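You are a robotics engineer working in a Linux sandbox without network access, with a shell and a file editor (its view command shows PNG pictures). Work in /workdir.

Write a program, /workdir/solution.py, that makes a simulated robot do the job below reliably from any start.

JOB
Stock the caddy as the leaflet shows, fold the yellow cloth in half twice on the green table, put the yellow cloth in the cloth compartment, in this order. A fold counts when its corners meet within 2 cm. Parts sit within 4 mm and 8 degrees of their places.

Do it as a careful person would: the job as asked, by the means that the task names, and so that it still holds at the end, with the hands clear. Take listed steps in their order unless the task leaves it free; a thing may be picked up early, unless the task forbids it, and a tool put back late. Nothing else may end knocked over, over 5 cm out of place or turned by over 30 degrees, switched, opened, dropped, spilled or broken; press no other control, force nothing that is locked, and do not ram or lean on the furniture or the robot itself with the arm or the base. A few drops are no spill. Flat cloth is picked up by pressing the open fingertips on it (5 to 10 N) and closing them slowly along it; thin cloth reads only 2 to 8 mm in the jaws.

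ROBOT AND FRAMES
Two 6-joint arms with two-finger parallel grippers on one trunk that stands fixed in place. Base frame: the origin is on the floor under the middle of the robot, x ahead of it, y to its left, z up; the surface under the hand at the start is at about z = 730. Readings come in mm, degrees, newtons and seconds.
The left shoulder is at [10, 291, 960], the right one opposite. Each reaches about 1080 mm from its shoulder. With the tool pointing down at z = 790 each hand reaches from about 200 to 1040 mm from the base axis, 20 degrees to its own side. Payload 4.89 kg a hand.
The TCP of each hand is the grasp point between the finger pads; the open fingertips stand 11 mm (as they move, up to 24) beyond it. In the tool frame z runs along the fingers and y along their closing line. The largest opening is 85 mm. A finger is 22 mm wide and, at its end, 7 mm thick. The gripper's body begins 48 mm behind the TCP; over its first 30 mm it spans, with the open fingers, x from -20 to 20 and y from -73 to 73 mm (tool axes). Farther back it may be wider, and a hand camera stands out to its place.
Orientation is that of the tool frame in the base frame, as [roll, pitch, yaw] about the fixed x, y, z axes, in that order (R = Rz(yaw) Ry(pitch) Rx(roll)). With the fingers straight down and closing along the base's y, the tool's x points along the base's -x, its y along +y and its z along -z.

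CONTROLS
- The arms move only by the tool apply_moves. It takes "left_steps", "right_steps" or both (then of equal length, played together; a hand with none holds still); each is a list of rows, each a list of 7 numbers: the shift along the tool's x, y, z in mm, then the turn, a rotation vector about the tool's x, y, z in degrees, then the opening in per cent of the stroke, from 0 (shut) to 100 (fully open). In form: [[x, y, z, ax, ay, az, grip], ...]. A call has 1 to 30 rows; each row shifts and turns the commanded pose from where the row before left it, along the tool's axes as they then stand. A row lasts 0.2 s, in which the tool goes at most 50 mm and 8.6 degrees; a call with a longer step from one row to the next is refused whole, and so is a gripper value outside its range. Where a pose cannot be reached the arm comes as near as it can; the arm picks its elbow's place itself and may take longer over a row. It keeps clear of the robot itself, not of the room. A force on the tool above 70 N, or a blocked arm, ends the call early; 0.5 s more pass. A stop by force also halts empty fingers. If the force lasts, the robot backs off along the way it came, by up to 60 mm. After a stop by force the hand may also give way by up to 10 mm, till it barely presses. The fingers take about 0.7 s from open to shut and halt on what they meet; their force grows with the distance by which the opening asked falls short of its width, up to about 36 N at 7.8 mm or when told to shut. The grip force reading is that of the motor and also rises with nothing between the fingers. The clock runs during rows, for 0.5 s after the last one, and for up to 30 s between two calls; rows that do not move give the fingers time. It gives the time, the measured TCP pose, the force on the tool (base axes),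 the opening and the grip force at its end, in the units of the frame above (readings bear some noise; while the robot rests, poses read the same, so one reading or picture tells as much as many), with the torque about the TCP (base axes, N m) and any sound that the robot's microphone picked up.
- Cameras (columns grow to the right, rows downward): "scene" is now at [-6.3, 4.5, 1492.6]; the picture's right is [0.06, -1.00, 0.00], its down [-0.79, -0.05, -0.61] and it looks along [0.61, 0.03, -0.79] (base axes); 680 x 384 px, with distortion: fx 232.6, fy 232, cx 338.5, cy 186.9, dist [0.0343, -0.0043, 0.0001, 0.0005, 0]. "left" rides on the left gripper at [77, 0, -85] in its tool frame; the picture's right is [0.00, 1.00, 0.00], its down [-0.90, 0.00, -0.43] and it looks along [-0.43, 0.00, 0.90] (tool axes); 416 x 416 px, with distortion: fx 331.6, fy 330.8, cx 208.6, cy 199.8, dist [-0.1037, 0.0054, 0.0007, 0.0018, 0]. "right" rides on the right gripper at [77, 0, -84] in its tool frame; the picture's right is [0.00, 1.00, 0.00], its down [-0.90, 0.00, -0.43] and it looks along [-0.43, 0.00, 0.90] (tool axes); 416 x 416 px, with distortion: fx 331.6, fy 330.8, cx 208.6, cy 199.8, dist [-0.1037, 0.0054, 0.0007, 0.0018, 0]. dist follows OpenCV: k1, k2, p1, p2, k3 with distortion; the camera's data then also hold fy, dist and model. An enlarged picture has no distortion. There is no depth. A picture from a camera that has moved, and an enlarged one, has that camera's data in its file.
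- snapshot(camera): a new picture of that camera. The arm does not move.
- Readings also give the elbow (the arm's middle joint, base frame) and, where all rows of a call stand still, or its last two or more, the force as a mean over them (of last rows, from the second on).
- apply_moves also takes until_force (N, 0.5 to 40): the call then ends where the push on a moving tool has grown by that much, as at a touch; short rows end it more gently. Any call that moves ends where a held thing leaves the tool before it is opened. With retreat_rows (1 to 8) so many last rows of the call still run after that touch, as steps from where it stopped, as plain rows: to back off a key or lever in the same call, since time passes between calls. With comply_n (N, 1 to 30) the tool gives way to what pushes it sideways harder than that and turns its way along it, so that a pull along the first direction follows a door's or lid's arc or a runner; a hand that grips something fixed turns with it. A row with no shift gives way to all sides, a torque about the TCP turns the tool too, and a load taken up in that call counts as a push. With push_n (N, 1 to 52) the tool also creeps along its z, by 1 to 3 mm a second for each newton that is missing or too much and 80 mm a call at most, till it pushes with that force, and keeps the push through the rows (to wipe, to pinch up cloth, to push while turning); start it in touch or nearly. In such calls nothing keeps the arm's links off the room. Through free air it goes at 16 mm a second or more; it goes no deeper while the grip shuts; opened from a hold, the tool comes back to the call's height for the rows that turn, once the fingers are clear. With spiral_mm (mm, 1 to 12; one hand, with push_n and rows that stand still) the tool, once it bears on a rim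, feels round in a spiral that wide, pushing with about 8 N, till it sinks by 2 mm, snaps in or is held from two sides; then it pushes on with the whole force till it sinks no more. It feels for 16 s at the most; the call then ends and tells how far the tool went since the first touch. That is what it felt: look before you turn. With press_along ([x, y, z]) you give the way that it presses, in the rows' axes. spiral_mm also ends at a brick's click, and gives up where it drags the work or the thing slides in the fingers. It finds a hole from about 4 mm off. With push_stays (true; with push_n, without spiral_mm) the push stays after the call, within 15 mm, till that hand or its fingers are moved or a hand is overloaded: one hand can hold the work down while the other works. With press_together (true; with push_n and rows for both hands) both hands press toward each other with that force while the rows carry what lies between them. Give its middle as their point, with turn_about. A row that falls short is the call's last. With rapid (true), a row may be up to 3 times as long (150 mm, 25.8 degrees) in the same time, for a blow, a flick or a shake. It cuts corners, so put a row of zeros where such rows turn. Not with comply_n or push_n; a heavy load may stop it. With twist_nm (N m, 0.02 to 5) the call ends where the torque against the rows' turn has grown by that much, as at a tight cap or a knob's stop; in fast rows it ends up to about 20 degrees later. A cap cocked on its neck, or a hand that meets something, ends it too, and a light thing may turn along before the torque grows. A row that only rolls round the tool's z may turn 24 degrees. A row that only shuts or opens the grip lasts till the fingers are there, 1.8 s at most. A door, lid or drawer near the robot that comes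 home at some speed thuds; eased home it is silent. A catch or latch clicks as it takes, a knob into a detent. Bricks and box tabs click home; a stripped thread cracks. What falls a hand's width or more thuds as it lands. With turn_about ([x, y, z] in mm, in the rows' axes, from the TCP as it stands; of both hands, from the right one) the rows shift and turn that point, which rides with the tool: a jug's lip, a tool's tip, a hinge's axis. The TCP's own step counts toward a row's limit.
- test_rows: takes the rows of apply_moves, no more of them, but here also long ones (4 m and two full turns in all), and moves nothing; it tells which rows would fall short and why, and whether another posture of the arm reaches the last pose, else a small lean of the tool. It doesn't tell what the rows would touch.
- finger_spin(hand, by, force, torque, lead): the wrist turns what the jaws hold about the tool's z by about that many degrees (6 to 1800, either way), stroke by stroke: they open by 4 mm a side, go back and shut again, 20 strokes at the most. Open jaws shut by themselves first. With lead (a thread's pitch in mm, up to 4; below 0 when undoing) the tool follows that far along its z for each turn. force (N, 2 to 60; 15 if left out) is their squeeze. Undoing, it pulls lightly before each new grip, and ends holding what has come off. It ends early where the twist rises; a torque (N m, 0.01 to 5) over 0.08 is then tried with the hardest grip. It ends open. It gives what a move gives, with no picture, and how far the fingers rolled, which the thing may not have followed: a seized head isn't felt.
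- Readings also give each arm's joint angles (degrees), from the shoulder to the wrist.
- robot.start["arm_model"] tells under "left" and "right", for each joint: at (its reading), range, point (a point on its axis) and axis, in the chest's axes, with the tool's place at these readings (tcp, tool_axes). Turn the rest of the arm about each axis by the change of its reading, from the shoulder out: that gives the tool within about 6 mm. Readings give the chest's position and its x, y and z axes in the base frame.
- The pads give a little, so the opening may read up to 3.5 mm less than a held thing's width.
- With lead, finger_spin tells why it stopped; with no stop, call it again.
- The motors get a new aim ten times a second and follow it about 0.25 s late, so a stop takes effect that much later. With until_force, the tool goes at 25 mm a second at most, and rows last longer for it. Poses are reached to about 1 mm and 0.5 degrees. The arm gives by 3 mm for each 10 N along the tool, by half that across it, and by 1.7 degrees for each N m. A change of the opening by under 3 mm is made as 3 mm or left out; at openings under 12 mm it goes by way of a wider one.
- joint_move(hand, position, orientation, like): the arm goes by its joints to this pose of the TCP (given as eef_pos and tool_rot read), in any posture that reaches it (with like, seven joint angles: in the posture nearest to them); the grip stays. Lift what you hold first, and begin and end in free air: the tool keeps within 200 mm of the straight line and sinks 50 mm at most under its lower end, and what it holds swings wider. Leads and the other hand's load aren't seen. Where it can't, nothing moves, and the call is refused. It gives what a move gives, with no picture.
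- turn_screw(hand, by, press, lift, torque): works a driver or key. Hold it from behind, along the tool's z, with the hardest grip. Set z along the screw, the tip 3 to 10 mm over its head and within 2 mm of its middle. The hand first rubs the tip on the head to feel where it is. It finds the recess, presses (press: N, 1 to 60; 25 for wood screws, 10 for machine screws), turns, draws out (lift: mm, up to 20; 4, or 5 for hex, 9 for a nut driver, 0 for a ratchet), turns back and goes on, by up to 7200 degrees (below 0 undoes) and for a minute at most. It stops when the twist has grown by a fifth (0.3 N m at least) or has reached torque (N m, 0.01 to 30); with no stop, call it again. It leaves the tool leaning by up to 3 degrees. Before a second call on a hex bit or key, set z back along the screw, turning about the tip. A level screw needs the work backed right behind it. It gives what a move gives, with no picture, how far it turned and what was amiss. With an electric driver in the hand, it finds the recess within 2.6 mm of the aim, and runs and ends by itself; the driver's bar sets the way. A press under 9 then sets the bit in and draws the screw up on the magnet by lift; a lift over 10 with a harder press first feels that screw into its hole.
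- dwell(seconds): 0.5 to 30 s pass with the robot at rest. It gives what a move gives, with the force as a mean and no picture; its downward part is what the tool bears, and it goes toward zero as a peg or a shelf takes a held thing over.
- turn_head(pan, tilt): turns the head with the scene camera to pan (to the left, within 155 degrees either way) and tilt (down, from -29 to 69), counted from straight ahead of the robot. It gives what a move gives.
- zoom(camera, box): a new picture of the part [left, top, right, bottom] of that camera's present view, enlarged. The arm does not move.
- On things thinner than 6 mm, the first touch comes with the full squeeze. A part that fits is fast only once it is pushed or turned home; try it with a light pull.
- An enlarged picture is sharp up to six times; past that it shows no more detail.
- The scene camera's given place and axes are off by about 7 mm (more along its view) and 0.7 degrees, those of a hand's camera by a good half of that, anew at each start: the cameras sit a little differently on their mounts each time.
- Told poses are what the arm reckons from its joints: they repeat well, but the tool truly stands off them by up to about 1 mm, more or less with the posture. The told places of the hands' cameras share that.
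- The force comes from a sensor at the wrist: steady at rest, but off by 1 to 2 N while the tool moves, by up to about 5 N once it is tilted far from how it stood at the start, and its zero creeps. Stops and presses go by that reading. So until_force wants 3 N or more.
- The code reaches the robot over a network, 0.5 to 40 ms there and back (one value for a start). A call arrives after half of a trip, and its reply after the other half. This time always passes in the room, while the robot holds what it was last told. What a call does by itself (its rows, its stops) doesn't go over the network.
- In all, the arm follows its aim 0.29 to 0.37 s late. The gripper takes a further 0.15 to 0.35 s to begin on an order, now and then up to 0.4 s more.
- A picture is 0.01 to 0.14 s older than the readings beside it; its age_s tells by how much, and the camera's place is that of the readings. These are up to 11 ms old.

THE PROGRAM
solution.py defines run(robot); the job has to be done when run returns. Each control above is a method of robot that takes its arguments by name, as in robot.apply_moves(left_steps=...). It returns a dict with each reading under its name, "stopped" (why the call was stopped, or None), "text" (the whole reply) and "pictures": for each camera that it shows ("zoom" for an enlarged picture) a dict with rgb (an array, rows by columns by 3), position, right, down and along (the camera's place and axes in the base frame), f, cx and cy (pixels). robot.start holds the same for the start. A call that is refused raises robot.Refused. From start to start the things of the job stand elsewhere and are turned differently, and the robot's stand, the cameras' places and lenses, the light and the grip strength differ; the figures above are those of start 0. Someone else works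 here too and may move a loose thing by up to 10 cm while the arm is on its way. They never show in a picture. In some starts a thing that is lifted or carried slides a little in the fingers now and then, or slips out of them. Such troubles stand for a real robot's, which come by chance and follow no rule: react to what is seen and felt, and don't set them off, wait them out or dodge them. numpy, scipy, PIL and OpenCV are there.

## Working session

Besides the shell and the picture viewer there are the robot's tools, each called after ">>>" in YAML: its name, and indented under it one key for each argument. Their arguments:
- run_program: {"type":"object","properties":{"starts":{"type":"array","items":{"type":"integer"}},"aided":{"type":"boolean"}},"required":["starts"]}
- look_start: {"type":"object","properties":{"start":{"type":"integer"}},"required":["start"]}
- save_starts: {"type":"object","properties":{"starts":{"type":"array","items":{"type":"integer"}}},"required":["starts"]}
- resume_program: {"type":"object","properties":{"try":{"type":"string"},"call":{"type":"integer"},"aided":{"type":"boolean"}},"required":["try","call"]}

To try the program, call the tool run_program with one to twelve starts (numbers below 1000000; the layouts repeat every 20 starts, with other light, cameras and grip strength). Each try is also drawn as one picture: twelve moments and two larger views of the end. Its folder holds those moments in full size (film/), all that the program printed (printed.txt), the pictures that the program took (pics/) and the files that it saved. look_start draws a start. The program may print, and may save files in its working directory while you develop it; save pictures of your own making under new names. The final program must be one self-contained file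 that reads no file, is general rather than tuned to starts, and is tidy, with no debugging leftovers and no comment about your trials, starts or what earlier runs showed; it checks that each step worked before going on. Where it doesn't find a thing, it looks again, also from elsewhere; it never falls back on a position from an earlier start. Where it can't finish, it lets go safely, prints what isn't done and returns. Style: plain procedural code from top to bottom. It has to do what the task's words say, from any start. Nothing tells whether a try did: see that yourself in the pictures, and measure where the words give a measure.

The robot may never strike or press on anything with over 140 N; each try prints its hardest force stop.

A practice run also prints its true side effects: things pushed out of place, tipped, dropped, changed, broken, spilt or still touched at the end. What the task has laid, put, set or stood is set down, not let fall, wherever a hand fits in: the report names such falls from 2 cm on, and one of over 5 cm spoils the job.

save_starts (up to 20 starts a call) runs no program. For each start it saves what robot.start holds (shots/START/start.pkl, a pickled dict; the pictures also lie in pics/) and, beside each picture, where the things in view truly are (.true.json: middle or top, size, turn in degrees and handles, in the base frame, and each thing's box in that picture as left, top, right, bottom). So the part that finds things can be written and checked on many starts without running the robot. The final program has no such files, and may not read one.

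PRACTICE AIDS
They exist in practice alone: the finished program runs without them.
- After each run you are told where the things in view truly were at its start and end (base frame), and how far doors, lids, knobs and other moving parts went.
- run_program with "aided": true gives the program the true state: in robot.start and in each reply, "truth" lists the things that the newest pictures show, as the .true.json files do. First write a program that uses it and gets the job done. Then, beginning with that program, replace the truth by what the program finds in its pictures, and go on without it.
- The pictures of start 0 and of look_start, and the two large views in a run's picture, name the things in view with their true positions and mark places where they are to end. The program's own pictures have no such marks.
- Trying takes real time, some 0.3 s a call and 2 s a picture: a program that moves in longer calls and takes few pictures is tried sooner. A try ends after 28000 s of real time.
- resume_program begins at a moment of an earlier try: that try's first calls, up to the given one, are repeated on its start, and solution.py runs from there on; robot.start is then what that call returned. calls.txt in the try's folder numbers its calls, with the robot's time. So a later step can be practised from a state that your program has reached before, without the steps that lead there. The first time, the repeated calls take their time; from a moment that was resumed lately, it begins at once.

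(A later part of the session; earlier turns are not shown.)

View /workdir/pics/m.png

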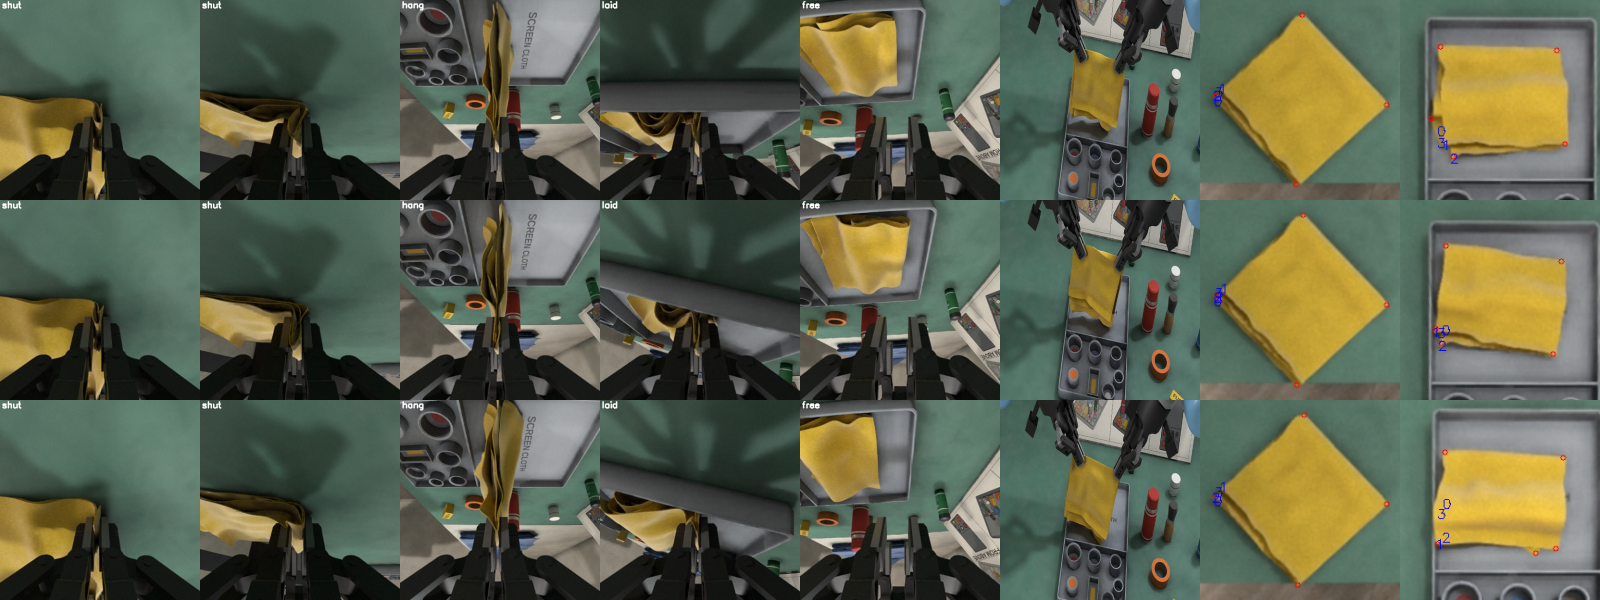

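```bash
cd /workdir; cat dev/y.py; echo ------; cat dev/x.py; echo -----; grep -l "stow(" runs/0[45]*/solution.py | head -30; cat xm.sh
```

```text
def _resume(robot):
    begin(robot); call('snapshot',camera='left')
    S.update(caddy=np.array([752.9,9.8,-0.07]),table=(548.7,-394.1,757.9),leaflet=(np.array([1033.7,-76.1,730.0]),-1.5),mount={'left':np.array([3.0,-2.8,-0.88,0.11,0.21,-0.08]),'right':np.array([1.05,-4.0,-0.92,0,-0.21,-0.15])}); _stocked(); log('NOTE',_tm.strftime('%X')); S['flat']=True
def edge_near(cloth,point,outward):
    offsets=cloth[0]-point; close=(abs(offsets@way(heading(outward)+90))<12)&(abs(offsets@outward)<40)
    return point+outward*(offsets[close]@outward).max()
def fold_over(strip,lean,low,opening=50,roll=4):
    corners=corners_of(strip,-48); across=unit(corners[2]+corners[3]-corners[0]-corners[1]); ahead=unit(corners[0]+corners[3]-corners[1]-corners[2])
    insets={'left':(2,3,-24*across),'right':(1,0,12*across)}
    spots={h:edge_near(strip,corners[a]+inset,-ahead)+(opening/2-8)*ahead for h,(a,b,inset) in insets.items()}
    goals={h:edge_near(strip,corners[b]+inset,ahead)-(opening-11)*ahead-3*across for h,(a,b,inset) in insets.items()}
    turned={h:facing(h,[spots[h],goals[h]],heading(ahead)-90,True) for h in HANDS}
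    move({h:approach(h,spots[h],tipped(ahead,roll)@turned[h],opening) for h in HANDS},wait=1)
    press(spots,10,(opening/2+8)*np.sin(np.radians(roll))); T('pressed')
    slide_fingers({h:(flat(ahead)-UP*np.sin(np.radians(roll)))*opening/2 for h in HANDS},opening,0,0,ease=1); T('shut')
    first={h:spots[h]+opening/2*ahead for h in HANDS}
    st=lambda s,z,k:{h:fingertips_at(first[h]+s*(goals[h]-first[h]),z,tipped(-ahead,k*lean)@turned[h]) for h in HANDS}
    carry_cloth([st(0,10,0),st(0.2,55,0.3),st(0.45,86,0.8),st(0.7,68,1),st(0.9,32,1),st(1,10,1)],step=18,wait=1); T('laid')
    back=tipped(ahead,lean+low[1])
    move({h:[(shifted(h,UP*2),None,18),(None,),(None,),fingertips_at(goals[h],low[0],tipped(ahead,low[1])@turned[h],18),fingertips_at(goals[h]+48*ahead,low[0],tipped(ahead,low[1])@turned[h],18),(shifted(h,flat(ahead)*50+UP*80),)] for h in HANDS},step=10); T('free')
    return ahead,across
def iron2(corner,inward,depth,roll,floor=6,N=6):
    spot=corner+depth*inward; yaw=wrap(heading(inward)+90+30,180)-30; R=tipped(-inward,roll)@down(yaw)
    move({'left':approach('left',spot,R,0)},wait=1)
    press({'left':spot},N,floor); slide_fingers({'left':(flat(-inward)+UP*np.sin(np.radians(roll)))*36},0,72,45,8,ease=0); T('ironed'); P('ironed')

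def pat2(spot,yaw,floor,N=8):
    R=setting_down('left',spot,down(yaw)); move({'left':approach('left',spot,R,0)},wait=1); press({'left':spot},N,floor); go('left',lifted('left',70)); T('patted'); P('patted')
def stow(q,depth,path):
    park('right')
    c=corners_of(q,-48); inward=unit(unit(c[0]-c[3])+unit(c[2]-c[3])); spot=tip_of(q,-inward)+depth*inward; R=down(heading(inward)+180)
    move({'left':approach('left',spot,R,84)},wait=1); press({'left':spot},8); slide_fingers({'left':0*inward},84,0,0,pace=9,ease=1); T('squeezed')
    out=way(S['caddy'][2]+45); end=in_caddy(COMPARTMENT)[:2]+(95-depth)*out; A=down(heading(out)); st=lambda p,z,R:{'left':stretched_to('left',p,z,R)}
    carry_cloth([st(spot,12,R),st(spot+45*inward,95,R),st(spot+120*inward,215,R),st(end-path[0][0]*out+[30,30],215,A),st(end-path[0][0]*out,path[0][1]+6,A)],step=28,wait=3); T('hang'); log('T centre',np.array(_T['yellow cloth']['centre'])-[0,0,730]); P('hang')
    cv2.imwrite('x50.png',cv2.resize(head_picture(flat(end-60*out,TABLE+80),330)['rgb'][...,::-1],(416,416))) if head_picture() else 0
    carry_cloth([st(end-b*out,z+6,A) for b,z in path[1:]],step=18,wait=1); T('laid'); P('laid')
    move({'left':[(shifted('left',UP*2),None,26),(None,),(None,),(None,),(lifted('left',110),)]},step=15); T('free'); P('free')
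    return end,out
------

def _resume(robot):
    begin(robot); call('snapshot',camera='left')
    S.update(caddy=np.array([703.2,-39.8,0.03]),table=(502.2,-439.8,704.2),leaflet=(np.array([931.2,36.2,730.0]),7.5),mount={'left':np.array([0.84,1.43,2.3,0.10,0.14,-0.41]),'right':np.array([2.3,-1.7,1.6,-0.34,-0.29,-0.11])}); _stocked(); log('NOTE',_tm.strftime('%X')); S['flat']=False
def T(tag,h='left'):
    O=_corners(); p,R=measured(h); f=p+R[:,2]*finger_length(width(h))
    log('T',tag.ljust(8),'t',S['reply']['time'],'tip',(f-[0,0,730]).round().astype(int),'w',width(h),'F',force(h),'M',np.array(S['reply'][h+'_ft_torque']),'|',*['(%4d %4d %3d)'%(c[0],c[1],c[2]-730) for c in O],'max',max(_gaps()),'open',_T['yellow cloth']['lies_open'])
_SN=[0]
def P(tag,cam='left'):
    _SN[0]+=1; im=call('snapshot',camera=cam)['pictures'][cam]['rgb'][...,::-1].copy(); cv2.putText(im,tag,(4,16),0,.6,(255,255,255),2); cv2.imwrite(f'x{_SN[0]:02d}.png',im)
def slide_fingers(shifts, first, last, rise, pace=6, ease=2):
    openings = [*np.linspace(first, max(last, 12), int(abs(last - first) / pace) + 1)[1:], last, last, last]
    ways = {}
    for hand, shift in shifts.items():
        p, R = S['aim'][hand]; shift=np.append(shift,0)[:3]
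        ways[hand] = [(p + shift * (opening - first) / (last - first) + UP * np.interp(opening, (12, 24), (ease, 0)) -
                       0.85 * (finger_length(opening) - finger_length(first)) * R[:, 2], R, opening) for opening in openings]
        ways[hand].append((ways[hand][-1][0] + UP * rise,))
    move(ways)
def fold2_one(strip,off=58,opening=64,N=8):
    c=corners_of(strip); angle=heading(c[2]-c[1]); spot=(c[1]+c[2])/2+off*way(angle+90)
    start=np.array([S['table'][0]+170,work_area()[1]-80]); holds={'left':down(-90)}; ahead=way(270)
    pinch({'left':(spot,down(angle-90),(0,0))},opening,N,5); T('pinch2')
    carry_cloth([holding_at(holds,0,spot,130,angle),holding_at(holds,0,start,125)],step=30,wait=2); T('hang2')
    L=98; path=[(0,L-3,0),(0.28,L-22,0),(0.78,38,24),(1,12,40)]
    carry_cloth([holding_at(holds,0,start-s*143*ahead,z,90,tipped(ahead,l)) for s,z,l in path],step=18,wait=1); T('laid2')
    back=flat(-ahead)*52
    move({'left':[(shifted('left',UP*4),None,14),(None,),(None,),(shifted('left',back+UP*24),),(shifted('left',back+UP*120),)]},step=20); T('free2')
def plow(edge,inward,opening,out,roll,N,steps=False,yaw=None):
    spot=edge+(opening/2-out)*inward; yaw=heading(inward)-90 if yaw is None else yaw
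    R=tipped(inward,roll)@down(yaw)
    move({'left':approach('left',spot,R,opening)},wait=1)
    press({'left':spot},N,(opening/2+8)*np.sin(np.radians(roll))); T('pressed')
    d=flat(inward)-UP*np.sin(np.radians(roll))
    if steps:
        P('pressed')
        for a,b in ((opening,opening-14),(opening-14,opening-28)):
            slide_fingers({'left':d*(a-b)/2},a,b,0); T('part'); P('part')
        opening-=28
    slide_fingers({'left':d*opening/2},opening,0,0,ease=1); T('shut'); P('shut')
def lay_held(end,ahead,L,floor=0):
    """the held edge ends at end; the cloth lies ahead of it"""
    holds={'left':down(-90)}; a=heading(ahead); f=fingertips('left')[:2]; R=S['aim']['left'][1]
    carry_cloth([{'left':stretched_to('left',f+s*ahead,z,down(heading(R[:,1])-90))} for s,z in((0,12),(35,70),(95,L+45))]+[holding_at(holds,0,end+(L+25)*ahead,L+45,a)],step=25,wait=2); T('hang'); P('hang')
    carry_cloth([holding_at(holds,0,end+b*ahead,z+floor,a) for b,z in((L+22,L+2),(L-8,L-14),(40,45),(0,10))],step=18,wait=1); T('laid'); P('laid')
def release():
    move({'left':[(shifted('left',UP*2),None,18),(None,),(None,),(None,),(lifted('left',110),)]},step=15); T('free'); P('free')
def hem_edge(q,inset):
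    c=corners_of(q); along=unit(c[1]-c[0]); inward=way(heading(along)+90)
    far=(q[0]@along).max(); near=q[0][abs(q[0]@along-(far-inset))<25]
    return (far-inset)*along+(near@inward).min()*inward,inward
def _variant(n):
    import os
    try:
        f='/tmp/variant_%s'%_KEY; k=int(open(f).read()) if os.path.exists(f) else 0; open(f,'w').write(str(k+1))
    except Exception as e: k=os.urandom(1)[0]
    log('NOTE variant',k); return k%n
def pat(spot,yaw,N=6):
    R=down(yaw); move({'left':[(None,R,0),fingertips_at(spot,45,R),(None,),(None,),fingertips_at(spot,12,R)]},step=20,wait=1)
    press({'left':spot},N,5); T('patted'); go('left',lifted('left',110),opening=40); T('off'); P('off')
def tip_of(q,outward): return q[0][np.argmax(q[0]@outward)]
def carry_corner(ahead,end,L):
    R=down(heading(S['aim']['left'][1][:,1])-90); f=fingertips('left')[:2]; st=lambda p,z:{'left':stretched_to('left',p,z,R)}
    carry_cloth([st(f+s*ahead,z) for s,z in((0,12),(0.3*L,0.6*L),(0.8*L,L+25))]+[st(end+(L+25)*ahead,L+25)],step=25,wait=2); T('hang'); P('hang')
    carry_cloth([st(end+b*ahead,z) for b,z in((L+22,L+2),(L-8,L-14),(0.4*L,0.42*L),(0,8))],step=18,wait=1); T('laid'); P('laid')
def fold2_b(strip,off=66,opening=64,N=20,sweep=0,L=105,pace=5):
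    c=corners_of(strip); angle=heading(c[2]-c[1]); spot=(c[1]+c[2])/2+off*way(angle+90)
    start=np.array([S['table'][0]+170,work_area()[1]-110]); holds={'left':down(-90)}; ahead=way(90)
    pinch({'left':(spot,down(angle-90),(0,0))},opening,N,pace); T('pinch2')
    carry_cloth([holding_at(holds,0,spot,175,angle),holding_at(holds,0,start,175)],step=30,wait=3); T('hang2')
    path=[(0,L+55,0),(30,L+27,0),(90+sweep,L,0),(135+sweep,L*.8,0),(175+sweep,L*.55,10),(210+sweep,L*.3,26),(232+sweep,12,40)]
    carry_cloth([holding_at(holds,0,start+s*ahead,z,90,tipped(-ahead,l)) for s,z,l in path[:3]],step=18); T('swept')
    carry_cloth([holding_at(holds,0,start+s*ahead,z,90,tipped(-ahead,l)) for s,z,l in path[3:]],step=18,wait=1); T('laid2')
    back=flat(ahead)*(20+opening/2)
    move({'left':[(shifted('left',UP*4),None,14),(None,),(None,),(shifted('left',back+UP*24),),(shifted('left',back+UP*120),)]},step=20); T('free2')

def squeeze(tip,inward,depth=30,yaw=None):
    spot=tip+depth*inward; R=down(heading(inward)-180 if yaw is None else yaw)
    move({'left':approach('left',spot,R,84)},wait=1); press({'left':spot},8); slide_fingers({'left':0*inward},84,0,0,pace=9,ease=1); T('squeezed')
def relay(ahead,end,L,sweep):
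    R=down(heading(S['aim']['left'][1][:,1])-90); f=fingertips('left')[:2]; st=lambda p,z:{'left':stretched_to('left',p,z,R)}
    path=[(L+sweep+60,L+25),(L+sweep+35,L),(L+20,L-18),(0.45*L,0.42*L),(0,8)]
    carry_cloth([st(f+s*ahead,z) for s,z in((0,12),(0.3*L,0.6*L),(0.8*L,L+25))]+[st(end+path[0][0]*ahead,L+25)],step=25,wait=4); T('hang'); P('hang')
    carry_cloth([st(end+b*ahead,z) for b,z in path[1:]],step=18,wait=1); T('laid')
def iron1(corner,inward,depth,floor=6,N=6):
    spot=corner+depth*inward; yaw=wrap(heading(inward)+90+30,180)-30; R=down(yaw)
    move({'left':[(lifted('left',50),None,0),fingertips_at(spot,50,R),(None,),fingertips_at(spot,22,R)]},step=30,wait=1)
    press({'left':spot},N,floor); slide_fingers({'left':-36*inward},0,72,45,8); T('ironed'); P('ironed')
def hover_plow(a,b,z,opening=40):
    yaw=wrap(heading(b-a)+30,180)-30; R=down(yaw)
    move({'left':[(lifted('left',70),None,opening),fingertips_at(a,70,R,opening),fingertips_at(a,z+8,R,opening),fingertips_at(a+15*unit(b-a),z,R,opening)]},step=30,wait=1); P('behind')
    move({'left':[fingertips_at(b,z,R,opening),fingertips_at(b,50,R,opening)]},step=14); T('plowed'); P('plowed')
def carry_over(goal,short,lean,yaw,direction=None):
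    f=fingertips('left')[:2]; R=down(heading(S['aim']['left'][1][:,1])-90); u=unit(goal-f); D=norm(goal-f)-short; d=u if direction is None else direction
    st=lambda s,z,k:{'left':stretched_to('left',f+s*D*u,z,tipped(-d,k*lean)@spin(k*yaw)@R)}
    carry_cloth([st(0,12,0),st(0.2,55,0.3),st(0.45,88,0.8),st(0.7,68,1)],step=20); T('half'); P('half')
    carry_cloth([st(0.9,32,1),st(1,12,1)],step=14,wait=1); T('laid'); P('laid')
    move({'left':[(shifted('left',UP*3),None,16),(None,),(None,),(None,),(shifted('left',flat(d)*35+UP*6),),(shifted('left',flat(d)*45+UP*70),)]},step=12); T('free'); P('free')
-----
runs/053_start17/solution.py
runs/054_start17/solution.py
runs/055_start17/solution.py
runs/056_start17/solution.py
runs/057_start17/solution.py
#!/bin/bash
# xm.sh RUN... : logs + one row per run
cd /workdir; for r in "$@"; do d=$(ls -d runs/${r}_* | head -1); echo == $r; grep "^T \|^NOTE var\|^LOOK\|STOP" $d/log.txt | sed 's/ F \[.*\] | / | /' | cut -c1-170; tail -3 $d/printed.txt; done
python3 - "$@" <<'P'
import sys,glob,cv2,numpy as np
rows=[]; SZ=200
for r in sys.argv[1:]:
    d=glob.glob(f'runs/{r}_*')[0]
    fs=sorted(glob.glob(d+'/x*.png'))+sorted(glob.glob(d+'/top*.png'))[1:]
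    rows.append([cv2.resize(cv2.imread(f)[120:340,120:340] if 'top' in f else cv2.imread(f),(SZ,SZ),interpolation=cv2.INTER_AREA) for f in fs])
if max(map(len,rows))<2: rows=[sum(rows,[])]
rows=[np.hstack(r) for r in rows]; W=max(r.shape[1] for r in rows)
cv2.imwrite('pics/m.png',np.vstack([np.pad(r,((0,0),(0,W-r.shape[1]),(0,0))) for r in rows]))
P
```

```bash
cd /workdir; cat src/a_head.py src/b_move.py src/z_run.py
```

```text
"""Stock the caddy, fold the yellow cloth in half twice and lay it in the cloth compartment.

Lengths are in mm and angles in degrees. A pose is a position and a rotation matrix in the base frame.
"""
from functools import cache

import cv2
import numpy as np
from scipy.ndimage import map_coordinates
from scipy.optimize import least_squares
from scipy.spatial.transform import Rotation

TABLE = 730.0
UP = np.array([0.0, 0.0, 1.0])
HANDS = ('left', 'right')
SIDE = {'left': 1, 'right': -1}
CAMERA = np.array([77.0, 0.0, -85.0])
PARKED = {'left': (430, 480, 1050), 'right': (400, -640, 1050)}

# The parts, in the leaflet's order. shape: convex pieces from the foot up, each a colour and (height, radius) pairs.
# place: the holder's middle and the height of its rim, in the caddy's frame. rim: the rim's radius.
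# hold: the fingertips' height on the part. width: what the jaws close on.
PARTS = {
    'dusting brush': dict(
        shape=[('brown', [(0, 12.4), (35, 12.4), (39, 10.5)]), (None, [(39, 9.8), (49, 9.8)]),
               ('dark', [(49, 9.8), (70.5, 13), (74.5, 9.7)])],
        place=(-54.1, -59.6, 27.8), rim=15.2, hold=26, width=26),
    'screen cleaner': dict(
        shape=[('blue', [(0, 15), (54, 15), (62, 13), (68, 9)]), ('white', [(65, 10), (87.5, 10), (88.5, 9)])],
        place=(-54.1, 0.2, 27.8), rim=17.7, hold=36, width=30),
    'contact spray can': dict(
        shape=[('red', [(0, 17.5), (63, 17.5)]), (None, [(63, 17.5), (74, 15.8)]),
               ('red', [(73, 15.8), (93, 15.8), (95, 14.3)])],
        place=(-54.1, 60.0, 27.8), rim=20.1, hold=46, width=35),
    'fuse pack': dict(
        shape=[('yellow', [(0, 1), (29, 1)])],
        place=(-116.7, -2.8, 17.6), rim=0, hold=15, width=22),
    'tape roll': dict(
        shape=[('orange', [(0, 26), (18.4, 26)])],
        place=(-117.0, 54.5, 23.0), rim=0, hold=6, width=52),
    'heat paste': dict(
        shape=[('grey', [(0, 14), (36, 14)]), ('white', [(36, 14), (37, 14)])],
        place=(-130.8, -44.6, 19.7), rim=16.5, hold=18, width=28),
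    'solder dispenser': dict(
        shape=[('green', [(0, 9.7), (51, 9.7)]), ('dark', [(51, 10.3), (59, 10.3), (61, 7)])],
        place=(-100.0, -70.2, 23.8), rim=12.5, hold=32, width=21),
}
JAW_ROOM = 11.0
FUSE_HALF = (24.7, 10.7)
CADDY_HALF = (155.0, 93.0)
CADDY_FLOOR = 6.0
COMPARTMENT = np.array([66.0, 0.0, CADDY_FLOOR])
CLOTH = 274.0

# Ranges of greenness, warmth and lightness (see tones).
COLOURS = {
    'table': ((0.11, 0.30), (-0.12, 0.12), (-1.5, 0.9)),
    'grey': ((-0.08, 0.09), (0.02, 0.38), (-1.5, 1.5)),
    'red': ((-1.0, -0.11), (0.25, 2.5), (-2.0, 1.5)),
    'orange': ((-0.14, 0.16), (0.5, 2.5), (-1.2, 1.5)),
    'yellow': ((0.15, 1.0), (0.45, 2.5), (-1.3, 1.5)),
    'brown': ((-0.03, 0.18), (0.42, 1.05), (-1.3, 0.15)),
    'blue': ((-0.1, 0.25), (-2.0, -0.25), (-2.0, 1.0)),
    'green': ((0.27, 1.0), (-0.3, 0.25), (-1.8, -0.1)),
    'white': ((-0.07, 0.10), (0.08, 0.38), (-0.2, 1.5)),
    'dark': ((-0.08, 0.11), (0.0, 0.40), (-2.2, -0.2)),
}

S = {}  # the robot, its last readings and what is known of the table


# ---------------------------------------------------------------- geometry

def norm(v):
    return float(np.linalg.norm(v))


def unit(v):
    return np.asarray(v, float) / (norm(v) + 1e-12)


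def heading(v):
    return float(np.degrees(np.arctan2(v[1], v[0])))


def way(angle):
    return np.array([np.cos(np.radians(angle)), np.sin(np.radians(angle))])


def wrap(angle, period=360):
    return (angle + period / 2) % period - period / 2


def flat(xy, z=0.0):
    return np.array([xy[0], xy[1], z], float)


def turn(vector):
    return Rotation.from_rotvec(np.radians(vector)).as_matrix()


def spin(angle):
    return turn([0, 0, angle])


def down(yaw=0.0, lean=0.0):
    """Fingers down with the camera behind them; yaw and lean turn and tip them ahead."""
    return spin(yaw) @ np.diag([-1.0, 1.0, -1.0]) @ turn([0, -lean, 0])


def tipped(direction, angle):
    """The rotation that leans downward fingers toward a level direction."""
    d = unit(direction)
    return turn(angle * np.array([d[1], -d[0], 0]))


def grid(half, step):
    """Level shifts on a square grid."""
    ticks = np.arange(-half, half + step / 2, step)
    return np.stack(np.meshgrid(ticks, ticks, [0.0], indexing='ij'), -1).reshape(-1, 3)


# ---------------------------------------------------------------- the arms

def shoulder(hand):
    return np.array([60.0, 420.0 * SIDE[hand], 960.0])


def wrist(hand, p, R):
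    """The wrist's middle seen from the shoulder, the normal of the arm's plane and the axis that bends the wrist."""
    centre = p - 242 * R[:, 2] - shoulder(hand)
    swing = heading(centre) + SIDE[hand] * np.degrees(np.arcsin(min(1.0, 134 / norm(centre[:2]))))
    normal = flat(way(swing + 90))
    return centre, normal, unit(np.cross(R[:, 2], normal))


def stretch_and_roll(hand, p, R):
    """How far the arm has to stretch for a pose, and the angle of its last joint."""
    centre, normal, axis = wrist(hand, p, R)
    span = centre - 100 * axis
    roll = np.degrees(np.arctan2(-R[:, 0] @ np.cross(axis, R[:, 2]), -R[:, 0] @ axis))
    return norm(span - normal * (span @ normal)), SIDE[hand] * roll


def reachable(hand, p, R):
    stretch, roll = stretch_and_roll(hand, p, R)
    return stretch < 803 and abs(roll) < 160


def arm_line(hand, p, R):
    """Points along the arm from the elbow to the gripper's body."""
    centre, normal, axis = wrist(hand, p, R)
    bend = centre - 100 * axis
    forearm = bend + SIDE[hand] * 127 * normal
    span = forearm - normal * (forearm @ normal)
    length = min(norm(span), 816)
    along = (length ** 2 + 425 ** 2 - 392 ** 2) / (2 * length)
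    elbow = along * unit(span) + np.sqrt(max(0, 425 ** 2 - along ** 2)) * np.cross(unit(span), normal)
    joints = [elbow, forearm, bend, centre, centre + 142 * R[:, 2]]
    return shoulder(hand) + np.vstack([np.linspace(a, b, 8) for a, b in zip(joints, joints[1:])])


def lines_apart(one, other):
    """Whether the two arms, given by their lines, have room beside each other."""
    return np.linalg.norm(one[:, None] - other, axis=2).min() > 135


def finger_length(opening):
    """How far the fingertips stand beyond the TCP."""
    return np.sqrt(57.15 ** 2 - (opening / 2 - 4.9) ** 2) - 32.9


@cache
def hand_points(opening):
    """Points all over the fingers, the gripper, the camera and the wrist, in the tool frame."""
    tip, jaw = finger_length(opening), opening / 2
    boxes = [((-11, 11), (jaw, jaw + 8), (tip - 20, tip)), ((-11, 11), (jaw, jaw + 14), (tip - 40, tip - 20)),
             ((-14, 14), (jaw, jaw + 28), (-48, tip - 40)), ((-20, 20), (0, max(jaw + 31, 62)), (-78, -48)),
             ((-38, 38), (0, 50), (-150, -78)), ((50, 102), (0, 23), (-115, -74)), ((-45, 45), (0, 45), (-290, -150))]
    half = np.vstack([np.stack(np.meshgrid(*[np.linspace(a, b, int((b - a) / 14) + 2) for a, b in box]), -1).reshape(-1, 3)
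                      for box in boxes])
    return np.vstack([half, half * [1, -1, 1]])


def box_gap(local, half):
    beyond = abs(local) - half
    return (np.linalg.norm(np.maximum(beyond, 0), axis=1) + np.minimum(beyond.max(1), 0)).min()


def clearance(points, but=None):
    """The least distance from the points to the caddy, the leaflet and the parts."""
    foot, angle = S['leaflet']
    gaps = [box_gap((points - in_caddy([0, 0, 12])) @ spin(S['caddy'][2]), (*CADDY_HALF, 12)),
            box_gap((points - foot) @ spin(angle) @ turn([0, 20, 0]) - [70, 0, 141], (76, 216, 147))]
    for name, pose in S['parts'].items():
        if name != but:
            local = (points - middle(name, pose)) @ pose[1]
            if name == 'fuse pack':
                gaps.append(box_gap(local, (*FUSE_HALF, height(name) / 2)))
            else:
                gaps.append(box_gap(np.c_[np.hypot(local[:, 0], local[:, 1]), local[:, 2]], (radius(name), height(name) / 2)))
    return min(gaps)


def call(control, **arguments):
    reply = getattr(S['robot'], control)(**arguments)
    if 'left_eef_pos' in reply:
        S['reply'] = reply
    return reply


def width(hand):
    return S['reply'][hand + '_width']


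def force(hand):
    return np.array(S['reply'][hand + '_ft_force'], float)


def measured(hand):
    angles = S['reply'][hand + '_tool_rot']
    return np.array(S['reply'][hand + '_eef_pos'], float), Rotation.from_euler('xyz', angles, degrees=True).as_matrix()


def move(ways, step=45, wait=0, **options):
    """Move hands together along straight lines. ways gives each hand's stations (position, rotation, opening),
    where None or nothing keeps a value. Tells whether the move ran to its end."""
    aims = {hand: S['aim'][hand] for hand in ways}
    rows = {hand: [] for hand in ways}
    for stations in zip(*ways.values()):
        legs, count = {}, 1
        for hand, station in zip(ways, stations):
            p, R, opening = (*station, None, None)[:3]
            p0, R0 = aims[hand]
            aims[hand] = (p0 if p is None else np.array(p, float), R0 if R is None else R)
            if opening is not None:
                S['grip'][hand] = float(np.clip(opening / 0.85, 0, 100))
            legs[hand] = (R0, aims[hand][0] - p0, Rotation.from_matrix(R0.T @ aims[hand][1]).as_rotvec(degrees=True))
            count = max(count, int(np.ceil(norm(legs[hand][1]) / step)), int(np.ceil(norm(legs[hand][2]) / 8)))
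        for hand, (R0, shift, rotation) in legs.items():
            rows[hand] += [[*(shift @ R0 @ turn(rotation * i / count) / count).tolist(), *(rotation / count).tolist(),
                            S['grip'][hand]] for i in range(count)]
    for hand in ways:
        rows[hand] += [[0, 0, 0, 0, 0, 0, S['grip'][hand]]] * wait
    for first in range(0, len(rows[hand]), 30):
        steps = {hand + '_steps': rows[hand][first:first + 30] for hand in ways}
        if call('apply_moves', **steps, **options)['stopped']:
            break
    misses = {hand: norm(measured(hand)[0] - aims[hand][0]) for hand in ways}
    for hand in ways:
        exact = not S['reply']['stopped'] and 'push_n' not in options and misses[hand] < 8
        S['aim'][hand] = aims[hand] if exact else measured(hand)
    return not S['reply']['stopped'] and max(misses.values()) < 25


def go(hand, p=None, R=None, opening=None, **options):
    return move({hand: [(p, R, opening)]}, **options)


def shifted(hand, shift):
    return S['aim'][hand][0] + shift


def lifted(hand, z):
    """The hand's position, raised to a height over the table if it is lower."""
    return shifted(hand, UP * max(0.0, TABLE + z - S['aim'][hand][0][2]))


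def route(hand, start, goal):
    """Stations from one pose to another that turn the last joint through its middle, not against its stop."""
    first, last = (stretch_and_roll(hand, *pose)[1] for pose in (start, goal))
    if abs(last - first) < 140:
        return [goal]
    return [((start[0] + goal[0]) / 2, goal[1] @ spin(SIDE[hand] * (last - first) / 2)), goal]


def along_route(stations):
    """Poses on the way through the stations."""
    for (p0, R0), (p1, R1) in zip(stations, stations[1:]):
        rotation = Rotation.from_matrix(R0.T @ R1).as_rotvec(degrees=True)
        for share in np.linspace(0, 1, int(norm(p1 - p0) / 25 + norm(rotation) / 20) + 2):
            yield p0 + share * (p1 - p0), R0 @ turn(share * rotation)


def ways_apart(ways):
    """Whether both arms have room beside each other as they go through their stations together."""
    for share in np.arange(0.25, len(ways['left']), 0.25):
        lines = []
        for hand in HANDS:
            (p0, R0), (p1, R1) = (station[:2] for station in ([S['aim'][hand]] + ways[hand])[int(share):int(share) + 2])
            rotation = Rotation.from_matrix(R0.T @ R1).as_rotvec(degrees=True)
            lines.append(arm_line(hand, p0 + share % 1 * (p1 - p0), R0 @ turn(share % 1 * rotation)))
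        if not lines_apart(*lines):
            return False
    return True


def travel(hand, p, R, opening=None, then=()):
    """Take an empty hand to a pose over the things on the table, and on through further stations."""
    points = hand_points(85)
    for z in (150, 220, 290, 360):
        first = (lifted(hand, z), S['aim'][hand][1])
        stations = [first] + route(hand, first, (p + UP * max(0, TABLE + z - p[2]), R))
        if 'leaflet' not in S or min(clearance(q + points @ A.T) for q, A in along_route(stations)) > 8:
            break
    stations = [first] + [(q, A, opening) for q, A in stations[1:] + [(p, R)]]
    return move({hand: stations + list(then)}, wait=1)


def park(hand):
    travel(hand, np.array(PARKED[hand], float), down())


def view(point, R, distance):
    """The pose from which a hand's camera sees a point a little above the picture's middle."""
    return point - R @ (CAMERA + distance * np.array([-0.27, 0, 0.963])), R


def snapshot(hand):
    return remounted(call('snapshot', camera=hand)['pictures'][hand], S['mount'][hand])


def head_picture(point=None, size=0):
    """The head's whole picture, or an enlarged one that spans about this size around a point."""
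    if point is None:
        pic = S['wide'] = call('snapshot', camera='scene')['pictures']['scene']
    else:
        wide = S['wide']
        u, v = project(wide, point - S['head shift'])
        half = size / 2 * wide['f'] / ((point - wide['position']) @ wide['along'])
        box = np.clip([u - 1.77 * half, v - half, u + 1.77 * half, v + half], 0, wide['rgb'].shape[1::-1] * 2)
        pic = call('zoom', camera='scene', box=[int(edge) for edge in box])['pictures']['zoom']
    return dict(pic, position=pic['position'] + S['head shift'])


def begin(robot):
    S.clear()
    S.update({'robot': robot, 'reply': robot.start, 'parts': {}, 'stocked': [], 'dropped': set(), 'head shift': np.zeros(3),
              'mount': {hand: np.zeros(6) for hand in HANDS}, 'grip': {hand: 100.0 for hand in HANDS}})
    S['aim'] = {hand: measured(hand) for hand in HANDS}


def run(robot):
    begin(robot)
    survey()
    for name in PARTS:
        stock(name)
    park('right')
```

```bash
cd /workdir; for r in 053 054; do grep -n "^def run" -A12 runs/${r}_start17/solution.py | tail -14 | cut -c1-260; done; ./xm.sh 053 054; cat dev/chooks.py; cat dev/r_flat.py
```

```text
1585-    if isinstance(v,(tuple,list)): return '('+' '.join(_f(x) for x in v)+')'
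1586-    if isinstance(v,np.ndarray):
--
1794:def run(robot):
1795-    _resume(robot); W=work_area()
1796-    strip=cloth_in(snapshot('left'),W,330,1,4); v=_variant(2)
1797-    ahead,across=fold_over(strip,15,(11,4))
1798-    q=look_at_cloth(W+[-70,80],8); c=corners_of(q,-48); pat2(c[3]+13*unit(c[1]-c[3]),0,6)
1799-    depth=(28,34)[v]; end,out=stow(q,depth,[(125,180),(120,150),(100,110),(55,60),(0,6)])
1800-    if v==0: pat2(end+8*out,45,12); pat2(end-25*out,45,12)
1801-    else:
1802-        spot=end-40*out; R=setting_down('left',spot,down(-45)); move({'left':approach('left',spot,R,0)},wait=1)
1803-        press({'left':spot},6,12); T('pressed'); slide_fingers({'left':flat(out)*36},0,72,45,8,ease=0); T('ironed'); P('ironed')
1804-    q=look_at_cloth(in_caddy(COMPARTMENT)[:2],14); log('T centre',q[1].mean(0)-in_caddy(COMPARTMENT)[:2])
1585-    if isinstance(v,(tuple,list)): return '('+' '.join(_f(x) for x in v)+')'
1586-    if isinstance(v,np.ndarray):
--
1794:def run(robot):
1795-    _resume(robot); W=work_area()
1796-    strip=cloth_in(snapshot('left'),W,330,1,4); v=_variant(2)
1797-    ahead,across=fold_over(strip,15,(11,4))
1798-    q=look_at_cloth(W+[-70,80],8); c=corners_of(q,-48); pat2(c[3]+13*unit(c[1]-c[3]),0,6)
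1799-    depth=(28,34)[v]; end,out=stow(q,depth,[(125,180),(120,150),(100,110),(55,60),(0,6)])
1800-    if v==0: pat2(end+8*out,45,12); pat2(end-25*out,45,12)
1801-    else:
1802-        spot=end-40*out; R=setting_down('left',spot,down(-45)); move({'left':approach('left',spot,R,0)},wait=1)
1803-        press({'left':spot},6,12); T('pressed'); slide_fingers({'left':flat(out)*36},0,72,45,8,ease=0); T('ironed'); P('ironed')
1804-    q=look_at_cloth(in_caddy(COMPARTMENT)[:2],14); log('T centre',q[1].mean(0)-in_caddy(COMPARTMENT)[:2])
== 053
LOOK 1 _run_co t 195.7 open 0.50 sides [273.2 136.8 276.4 134.5] miss [-2.3 1.11 -2.3 5.3] gaps (275 9 271 12 282 264)
NOTE variant 0
T pressed  t 208.2 tip [801 281 2] w 51.1 | ( 637  486   2) ( 826  286   4) ( 831  282  11) ( 649  483   3) max 282 open 0.51
#9 210.1 appl slide_fingers:1675 (l [796.4 286.4 754.8] F [-0.20 0.00 1.20] w 24.9 gf 0) (r [721.2 218.4 757.5] F [1.00 -0.50 2.0] w 26.8 gf 0) STOP 5 (right hand): the h
T shut     t 210.1 tip [796 287 1] w 24.9 | ( 638  485   3) ( 821  293   5) ( 822  283   8) ( 653  481   3) max 273 open 0.49
T laid     t 214.6 tip [651 446 9] w 8.0 | ( 639  486   2) ( 682  296   4) ( 671  455  24) ( 648  484   3) max 195 open 0.29
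T free     t 219.1 tip [613 488 89] w 18.1 | ( 639  486   2) ( 683  295   4) ( 649  478  10) ( 648  484   3) max 196 open 0.29
LOOK 2 module t 224.2 open 0.28 sides [138.0 155.9 136.0 150.3] miss [11.6 10.9 4.8 1.6] gaps (196 186 9 9 15 192)
T patted   t 234.6 tip [644 476 45] w 0.00 | ( 639  486   1) ( 683  295   5) ( 651  479   7) ( 648  484   2) max 196 open 0.29
T squeezed t 252.9 tip [639 456 2] w 3.6 | ( 638  479  11) ( 681  304   6) ( 639  475  32) ( 640  473  25) max 180 open 0.23
T hang     t 259.6 tip [778 -31 185] w 3.6 | ( 793  -14 194) ( 729 -115  78) ( 791  -19 216) ( 790  -20 208) max 179 open 0.15
T centre [748.0 -60.0 149.0]
T laid     t 263.3 tip [867 57 12] w 3.6 | ( 881   75  21) ( 749  -56  13) ( 880   70  42) ( 879   69  34) max 186 open 0.21
T free     t 265.9 tip [867 57 86] w 25.6 | ( 883   74  11) ( 749  -56   9) ( 883   78  36) ( 881   81  24) max 191 open 0.23
T patted   t 275.4 tip [871 63 46] w 0.00 | ( 878   78   7) ( 749  -55   9) ( 875   85  12) ( 873   91  10) max 192 open 0.24
T patted   t 283.0 tip [848 39 45] w 0.00 | ( 878   78   7) ( 750  -56   9) ( 881   83   8) ( 878   89   7) max 193 open 0.24
LOOK 3 module t 287.5 open 0.23 sides [123.4 149.9 135.6 127.4] miss [6.5 12.1 11.9 8.4] gaps (185 191 7 11 6 193)
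T centre [-9.8 5.4]
== 054
LOOK 1 _run_co t 195.7 open 0.50 sides [273.1 136.9 276.4 134.5] miss [-2.3 1.09 -2.3 5.3] gaps (275 9 271 12 282 264)
NOTE variant 1
T pressed  t 208.2 tip [801 281 2] w 51.1 | ( 637  486   2) ( 826  286   4) ( 831  282  11) ( 649  483   3) max 282 open 0.51
#9 210.1 appl slide_fingers:1675 (l [796.4 286.4 754.8] F [-0.20 0.00 1.20] w 24.9 gf 0) (r [721.2 218.4 757.5] F [1.00 -0.50 2.0] w 26.8 gf 0) STOP 5 (right hand): the h
T shut     t 210.1 tip [796 287 1] w 24.9 | ( 638  485   3) ( 821  293   5) ( 822  283   8) ( 653  481   3) max 273 open 0.49
T laid     t 214.6 tip [651 445 10] w 2.1 | ( 639  485   2) ( 670  446  17) ( 668  459  13) ( 649  484   3) max 52 open 0.27
T free     t 219.1 tip [613 488 89] w 18.1 | ( 639  486   1) ( 653  475  14) ( 642  488  16) ( 649  485   2) max 22 open 0.26
LOOK 2 module t 224.2 open 0.25 sides [137.5 134.8 134.6 137.3] miss [1.8 2.0 2.0 3.5] gaps (22 17 16 10 15 16)
T patted   t 234.4 tip [643 477 45] w 0.00 | ( 639  485   2) ( 651  476   9) ( 643  488  12) ( 649  484   2) max 17 open 0.26
T squeezed t 251.3 tip [643 455 2] w 4.4 | ( 642  481  15) ( 646  469  34) ( 649  484  35) ( 644  475  30) max 23 open 0.17
T hang     t 258.0 tip [774 -35 185] w 4.4 | ( 792  -15 198) ( 787  -26 216) ( 799  -17 214) ( 789  -21 213) max 22 open 0.12
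T centre [746.0 -65.0 158.0]
T laid     t 261.8 tip [862 53 11] w 4.4 | ( 880   74  24) ( 875   63  42) ( 887   71  40) ( 877   68  39) max 22 open 0.15
T free     t 264.3 tip [862 54 85] w 26.4 | ( 872   81   9) ( 878   79  21) ( 879   92  24) ( 875   84  21) max 20 open 0.17
T pressed  t 274.8 tip [834 24 10] w 0.00 | ( 876   80  16) ( 883   76  24) ( 881   85  35) ( 878   80  28) max 20 open 0.19
T ironed   t 278.0 tip [859 50 53] w 71.2 | ( 874   85   9) ( 905   79   6) ( 889   96   8) ( 885   89   7) max 32 open 0.21
LOOK 3 module t 282.0 open 0.19 sides [137.4 142.3 136.5 93.4] miss [9.4 12.2 17.1 3.4] gaps (32 23 8 12 19 22)
T centre [8.6 19.4]

# ======== cloth hooks
_ci=cloth_in; _K=[0]; _TAG=['']
def _corners():
    t=_T.get('yellow cloth'); return np.array(t['own_corners']) if t else None
def _gaps():
    O=_corners(); return [int(round(norm(O[i]-O[j]))) for i,j in((0,1),(1,2),(2,3),(3,0),(0,2),(1,3))] if O is not None else None
def cloth_in(pic,around,half,step,z):
    c=_ci(pic,around,half,step,z)
    if step==1 and c:
        _K[0]+=1; m=c[1].mean(0).round(); pts=flat(m,TABLE+z)+grid(230,1).reshape(461,461,3)[::-1,::-1]
        u=project(pic,pts).astype(np.float32); im=np.ascontiguousarray(cv2.remap(pic['rgb'],u[...,0],u[...,1],cv2.INTER_LINEAR)[...,::-1])
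        px=lambda q:(int(230-(q[1]-m[1])),int(230-(q[0]-m[0])))
        for q in tips(c): cv2.circle(im,px(q),3,(0,0,255),1)
        O=_corners()
        for i,q in enumerate(O if O is not None else []): cv2.putText(im,str(i),(px(q)[0]-4,px(q)[1]+4),0,0.5,(255,0,0),1)
        who=(_sys._getframe(2).f_back or _sys._getframe(2)).f_code.co_name[:7].strip('<>')
        cv2.imwrite(f'top{_K[0]:02d}_{who}.png',im)
        C=corners_of(c,-48 if abs(openness(c)-.5)<.06 and S.get('flat') else 0)
        log('LOOK',_K[0],who,'t',S['reply']['time'],'open',openness(c),'sides',sides_of(C),'miss',missing(c,C),'gaps',_gaps())
        _PICS.append((who,c[0].astype(np.float32),O,S['table'],S['caddy'],_N[0])); _pk.dump(_PICS,open('looks.pkl','wb'))
    return c
_pinch=pinch
def pinch(grips,*a,**k):
    r=_pinch(grips,*a,**k); log('PINCH',_sys._getframe(1).f_code.co_name,r,*[(h[0],g[0],width(h),round(S['reply'][h+'_grasp_force'])) for h,g in grips.items()]); return r
def _stocked():
    for n in PARTS: S['parts'][n]=holder_pose(n); S['stocked'].append(n)
def _rel(): 
    O=_corners(); return (O-O.mean(0)).round().astype(int).tolist()
_lac=look_at_cloth
def _capped(*a):
    if S['reply']['time']>430 and not S.get('flat'): raise RuntimeError('dev cap')
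    return _lac(*a)
look_at_cloth=_capped
_lf=lies_flat
def lies_flat(c,a): return _lf(c,a) or (S['reply']['time']>340 and four_sided(c) and sides_of(corners_of(c)).min()>245)
_call2=call
def call(control,**kw):
    r=_call2(control,**kw); f=_sys._getframe(2).f_code.co_name
    if control=='apply_moves' and f not in('press','look_down','go') and _corners() is not None:
        log('TRACE',_N[0],r['time'],f,*[measured(h)[0]+measured(h)[1][:,2]*24 for h in HANDS],*_corners(),*[width(h) for h in HANDS])
    return r
_pe=pinch_tips
def pinch_tips(g,d): log('NOTE edge',d,['ridge' if norm(x[2])<1 else 'tip' for x in g.values()]); return _pe(g,d)
_sq=square_up
def square_up(C): log('NOTE square',skew(C),_gaps()); _sq(C); log('NOTE squared',_gaps())
def _paths(h,sweep):
    L=h-6; old=[(s*(L+47),z,l) for s,z,l in [(0.9,L+26,0),(0.72,L-14,0),(0.22,38,21),(0,12,35)]]
    return [laying_down(h,sweep),old,laying_down(h,sweep)]
def run(robot):
    begin(robot); survey(); _stocked(); v=int(robot.start['left_eef_pos'][0]*10)%12
    S['wipe']=(18,24)[v%2]; S['pace']=(18,36)[v//2%2]; S['inset']=(18,28)[v//6]; S['plow']=44; log('NOTE variant',v,'wipe',S['wipe'],'pace',S['pace'],'inset',S['inset'])
    W=work_area()
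    try: C=spread(look_at_cloth())
    except RuntimeError as e: log('NOTE',e); return
    S['flat']=True; log('FLAT',S['reply']['time'],_gaps(),skew(C))
    fold(C,44,W+[-72,0],132,22); strip=look_at_cloth(W,4); log('FOLD1',S['reply']['time'],_gaps())
    fold(corners_of(strip,-48),68,W+[-110,-8],90,60); quarter=look_at_cloth(W,8); log('FOLD2',S['reply']['time'],_gaps(),_rel())
    for k in (3,4):
        S['plow']=(32,44)[(k+v)%2]; h=133-S['plow']+32
        shift_folded(quarter,W+[-120,-17],90,[(b,z,-l*.5) for b,z,l in laying_down(h,60)]); quarter=look_at_cloth(W,8); log('FOLD%d'%k,S['plow'],S['reply']['time'],_gaps(),_rel())
        if S['reply']['time']>440: break
    S['plow']=(44,32)[v//3%2]; h=133-S['plow']+32; rim=v%3>0
    path=[(160,h+30,0),(160,h+8,0),(110,h+4,0),(66,h-28,0),(30,52,-12),(0,14,-20)] if rim else [(120,h+26,0),(116,h+2,0),(62,h-8,0),(28,h-38,0),(6,46,-12),(0,14,-20)]
    shift_folded(quarter,in_caddy([19,-9,0])[:2],S['caddy'][2]+90,path); look_at_cloth(in_caddy(COMPARTMENT)[:2],14)
    log('STOW',rim,S['plow'],S['reply']['time'],_gaps(),_rel(),_corners().mean(0)-in_caddy(COMPARTMENT))
```

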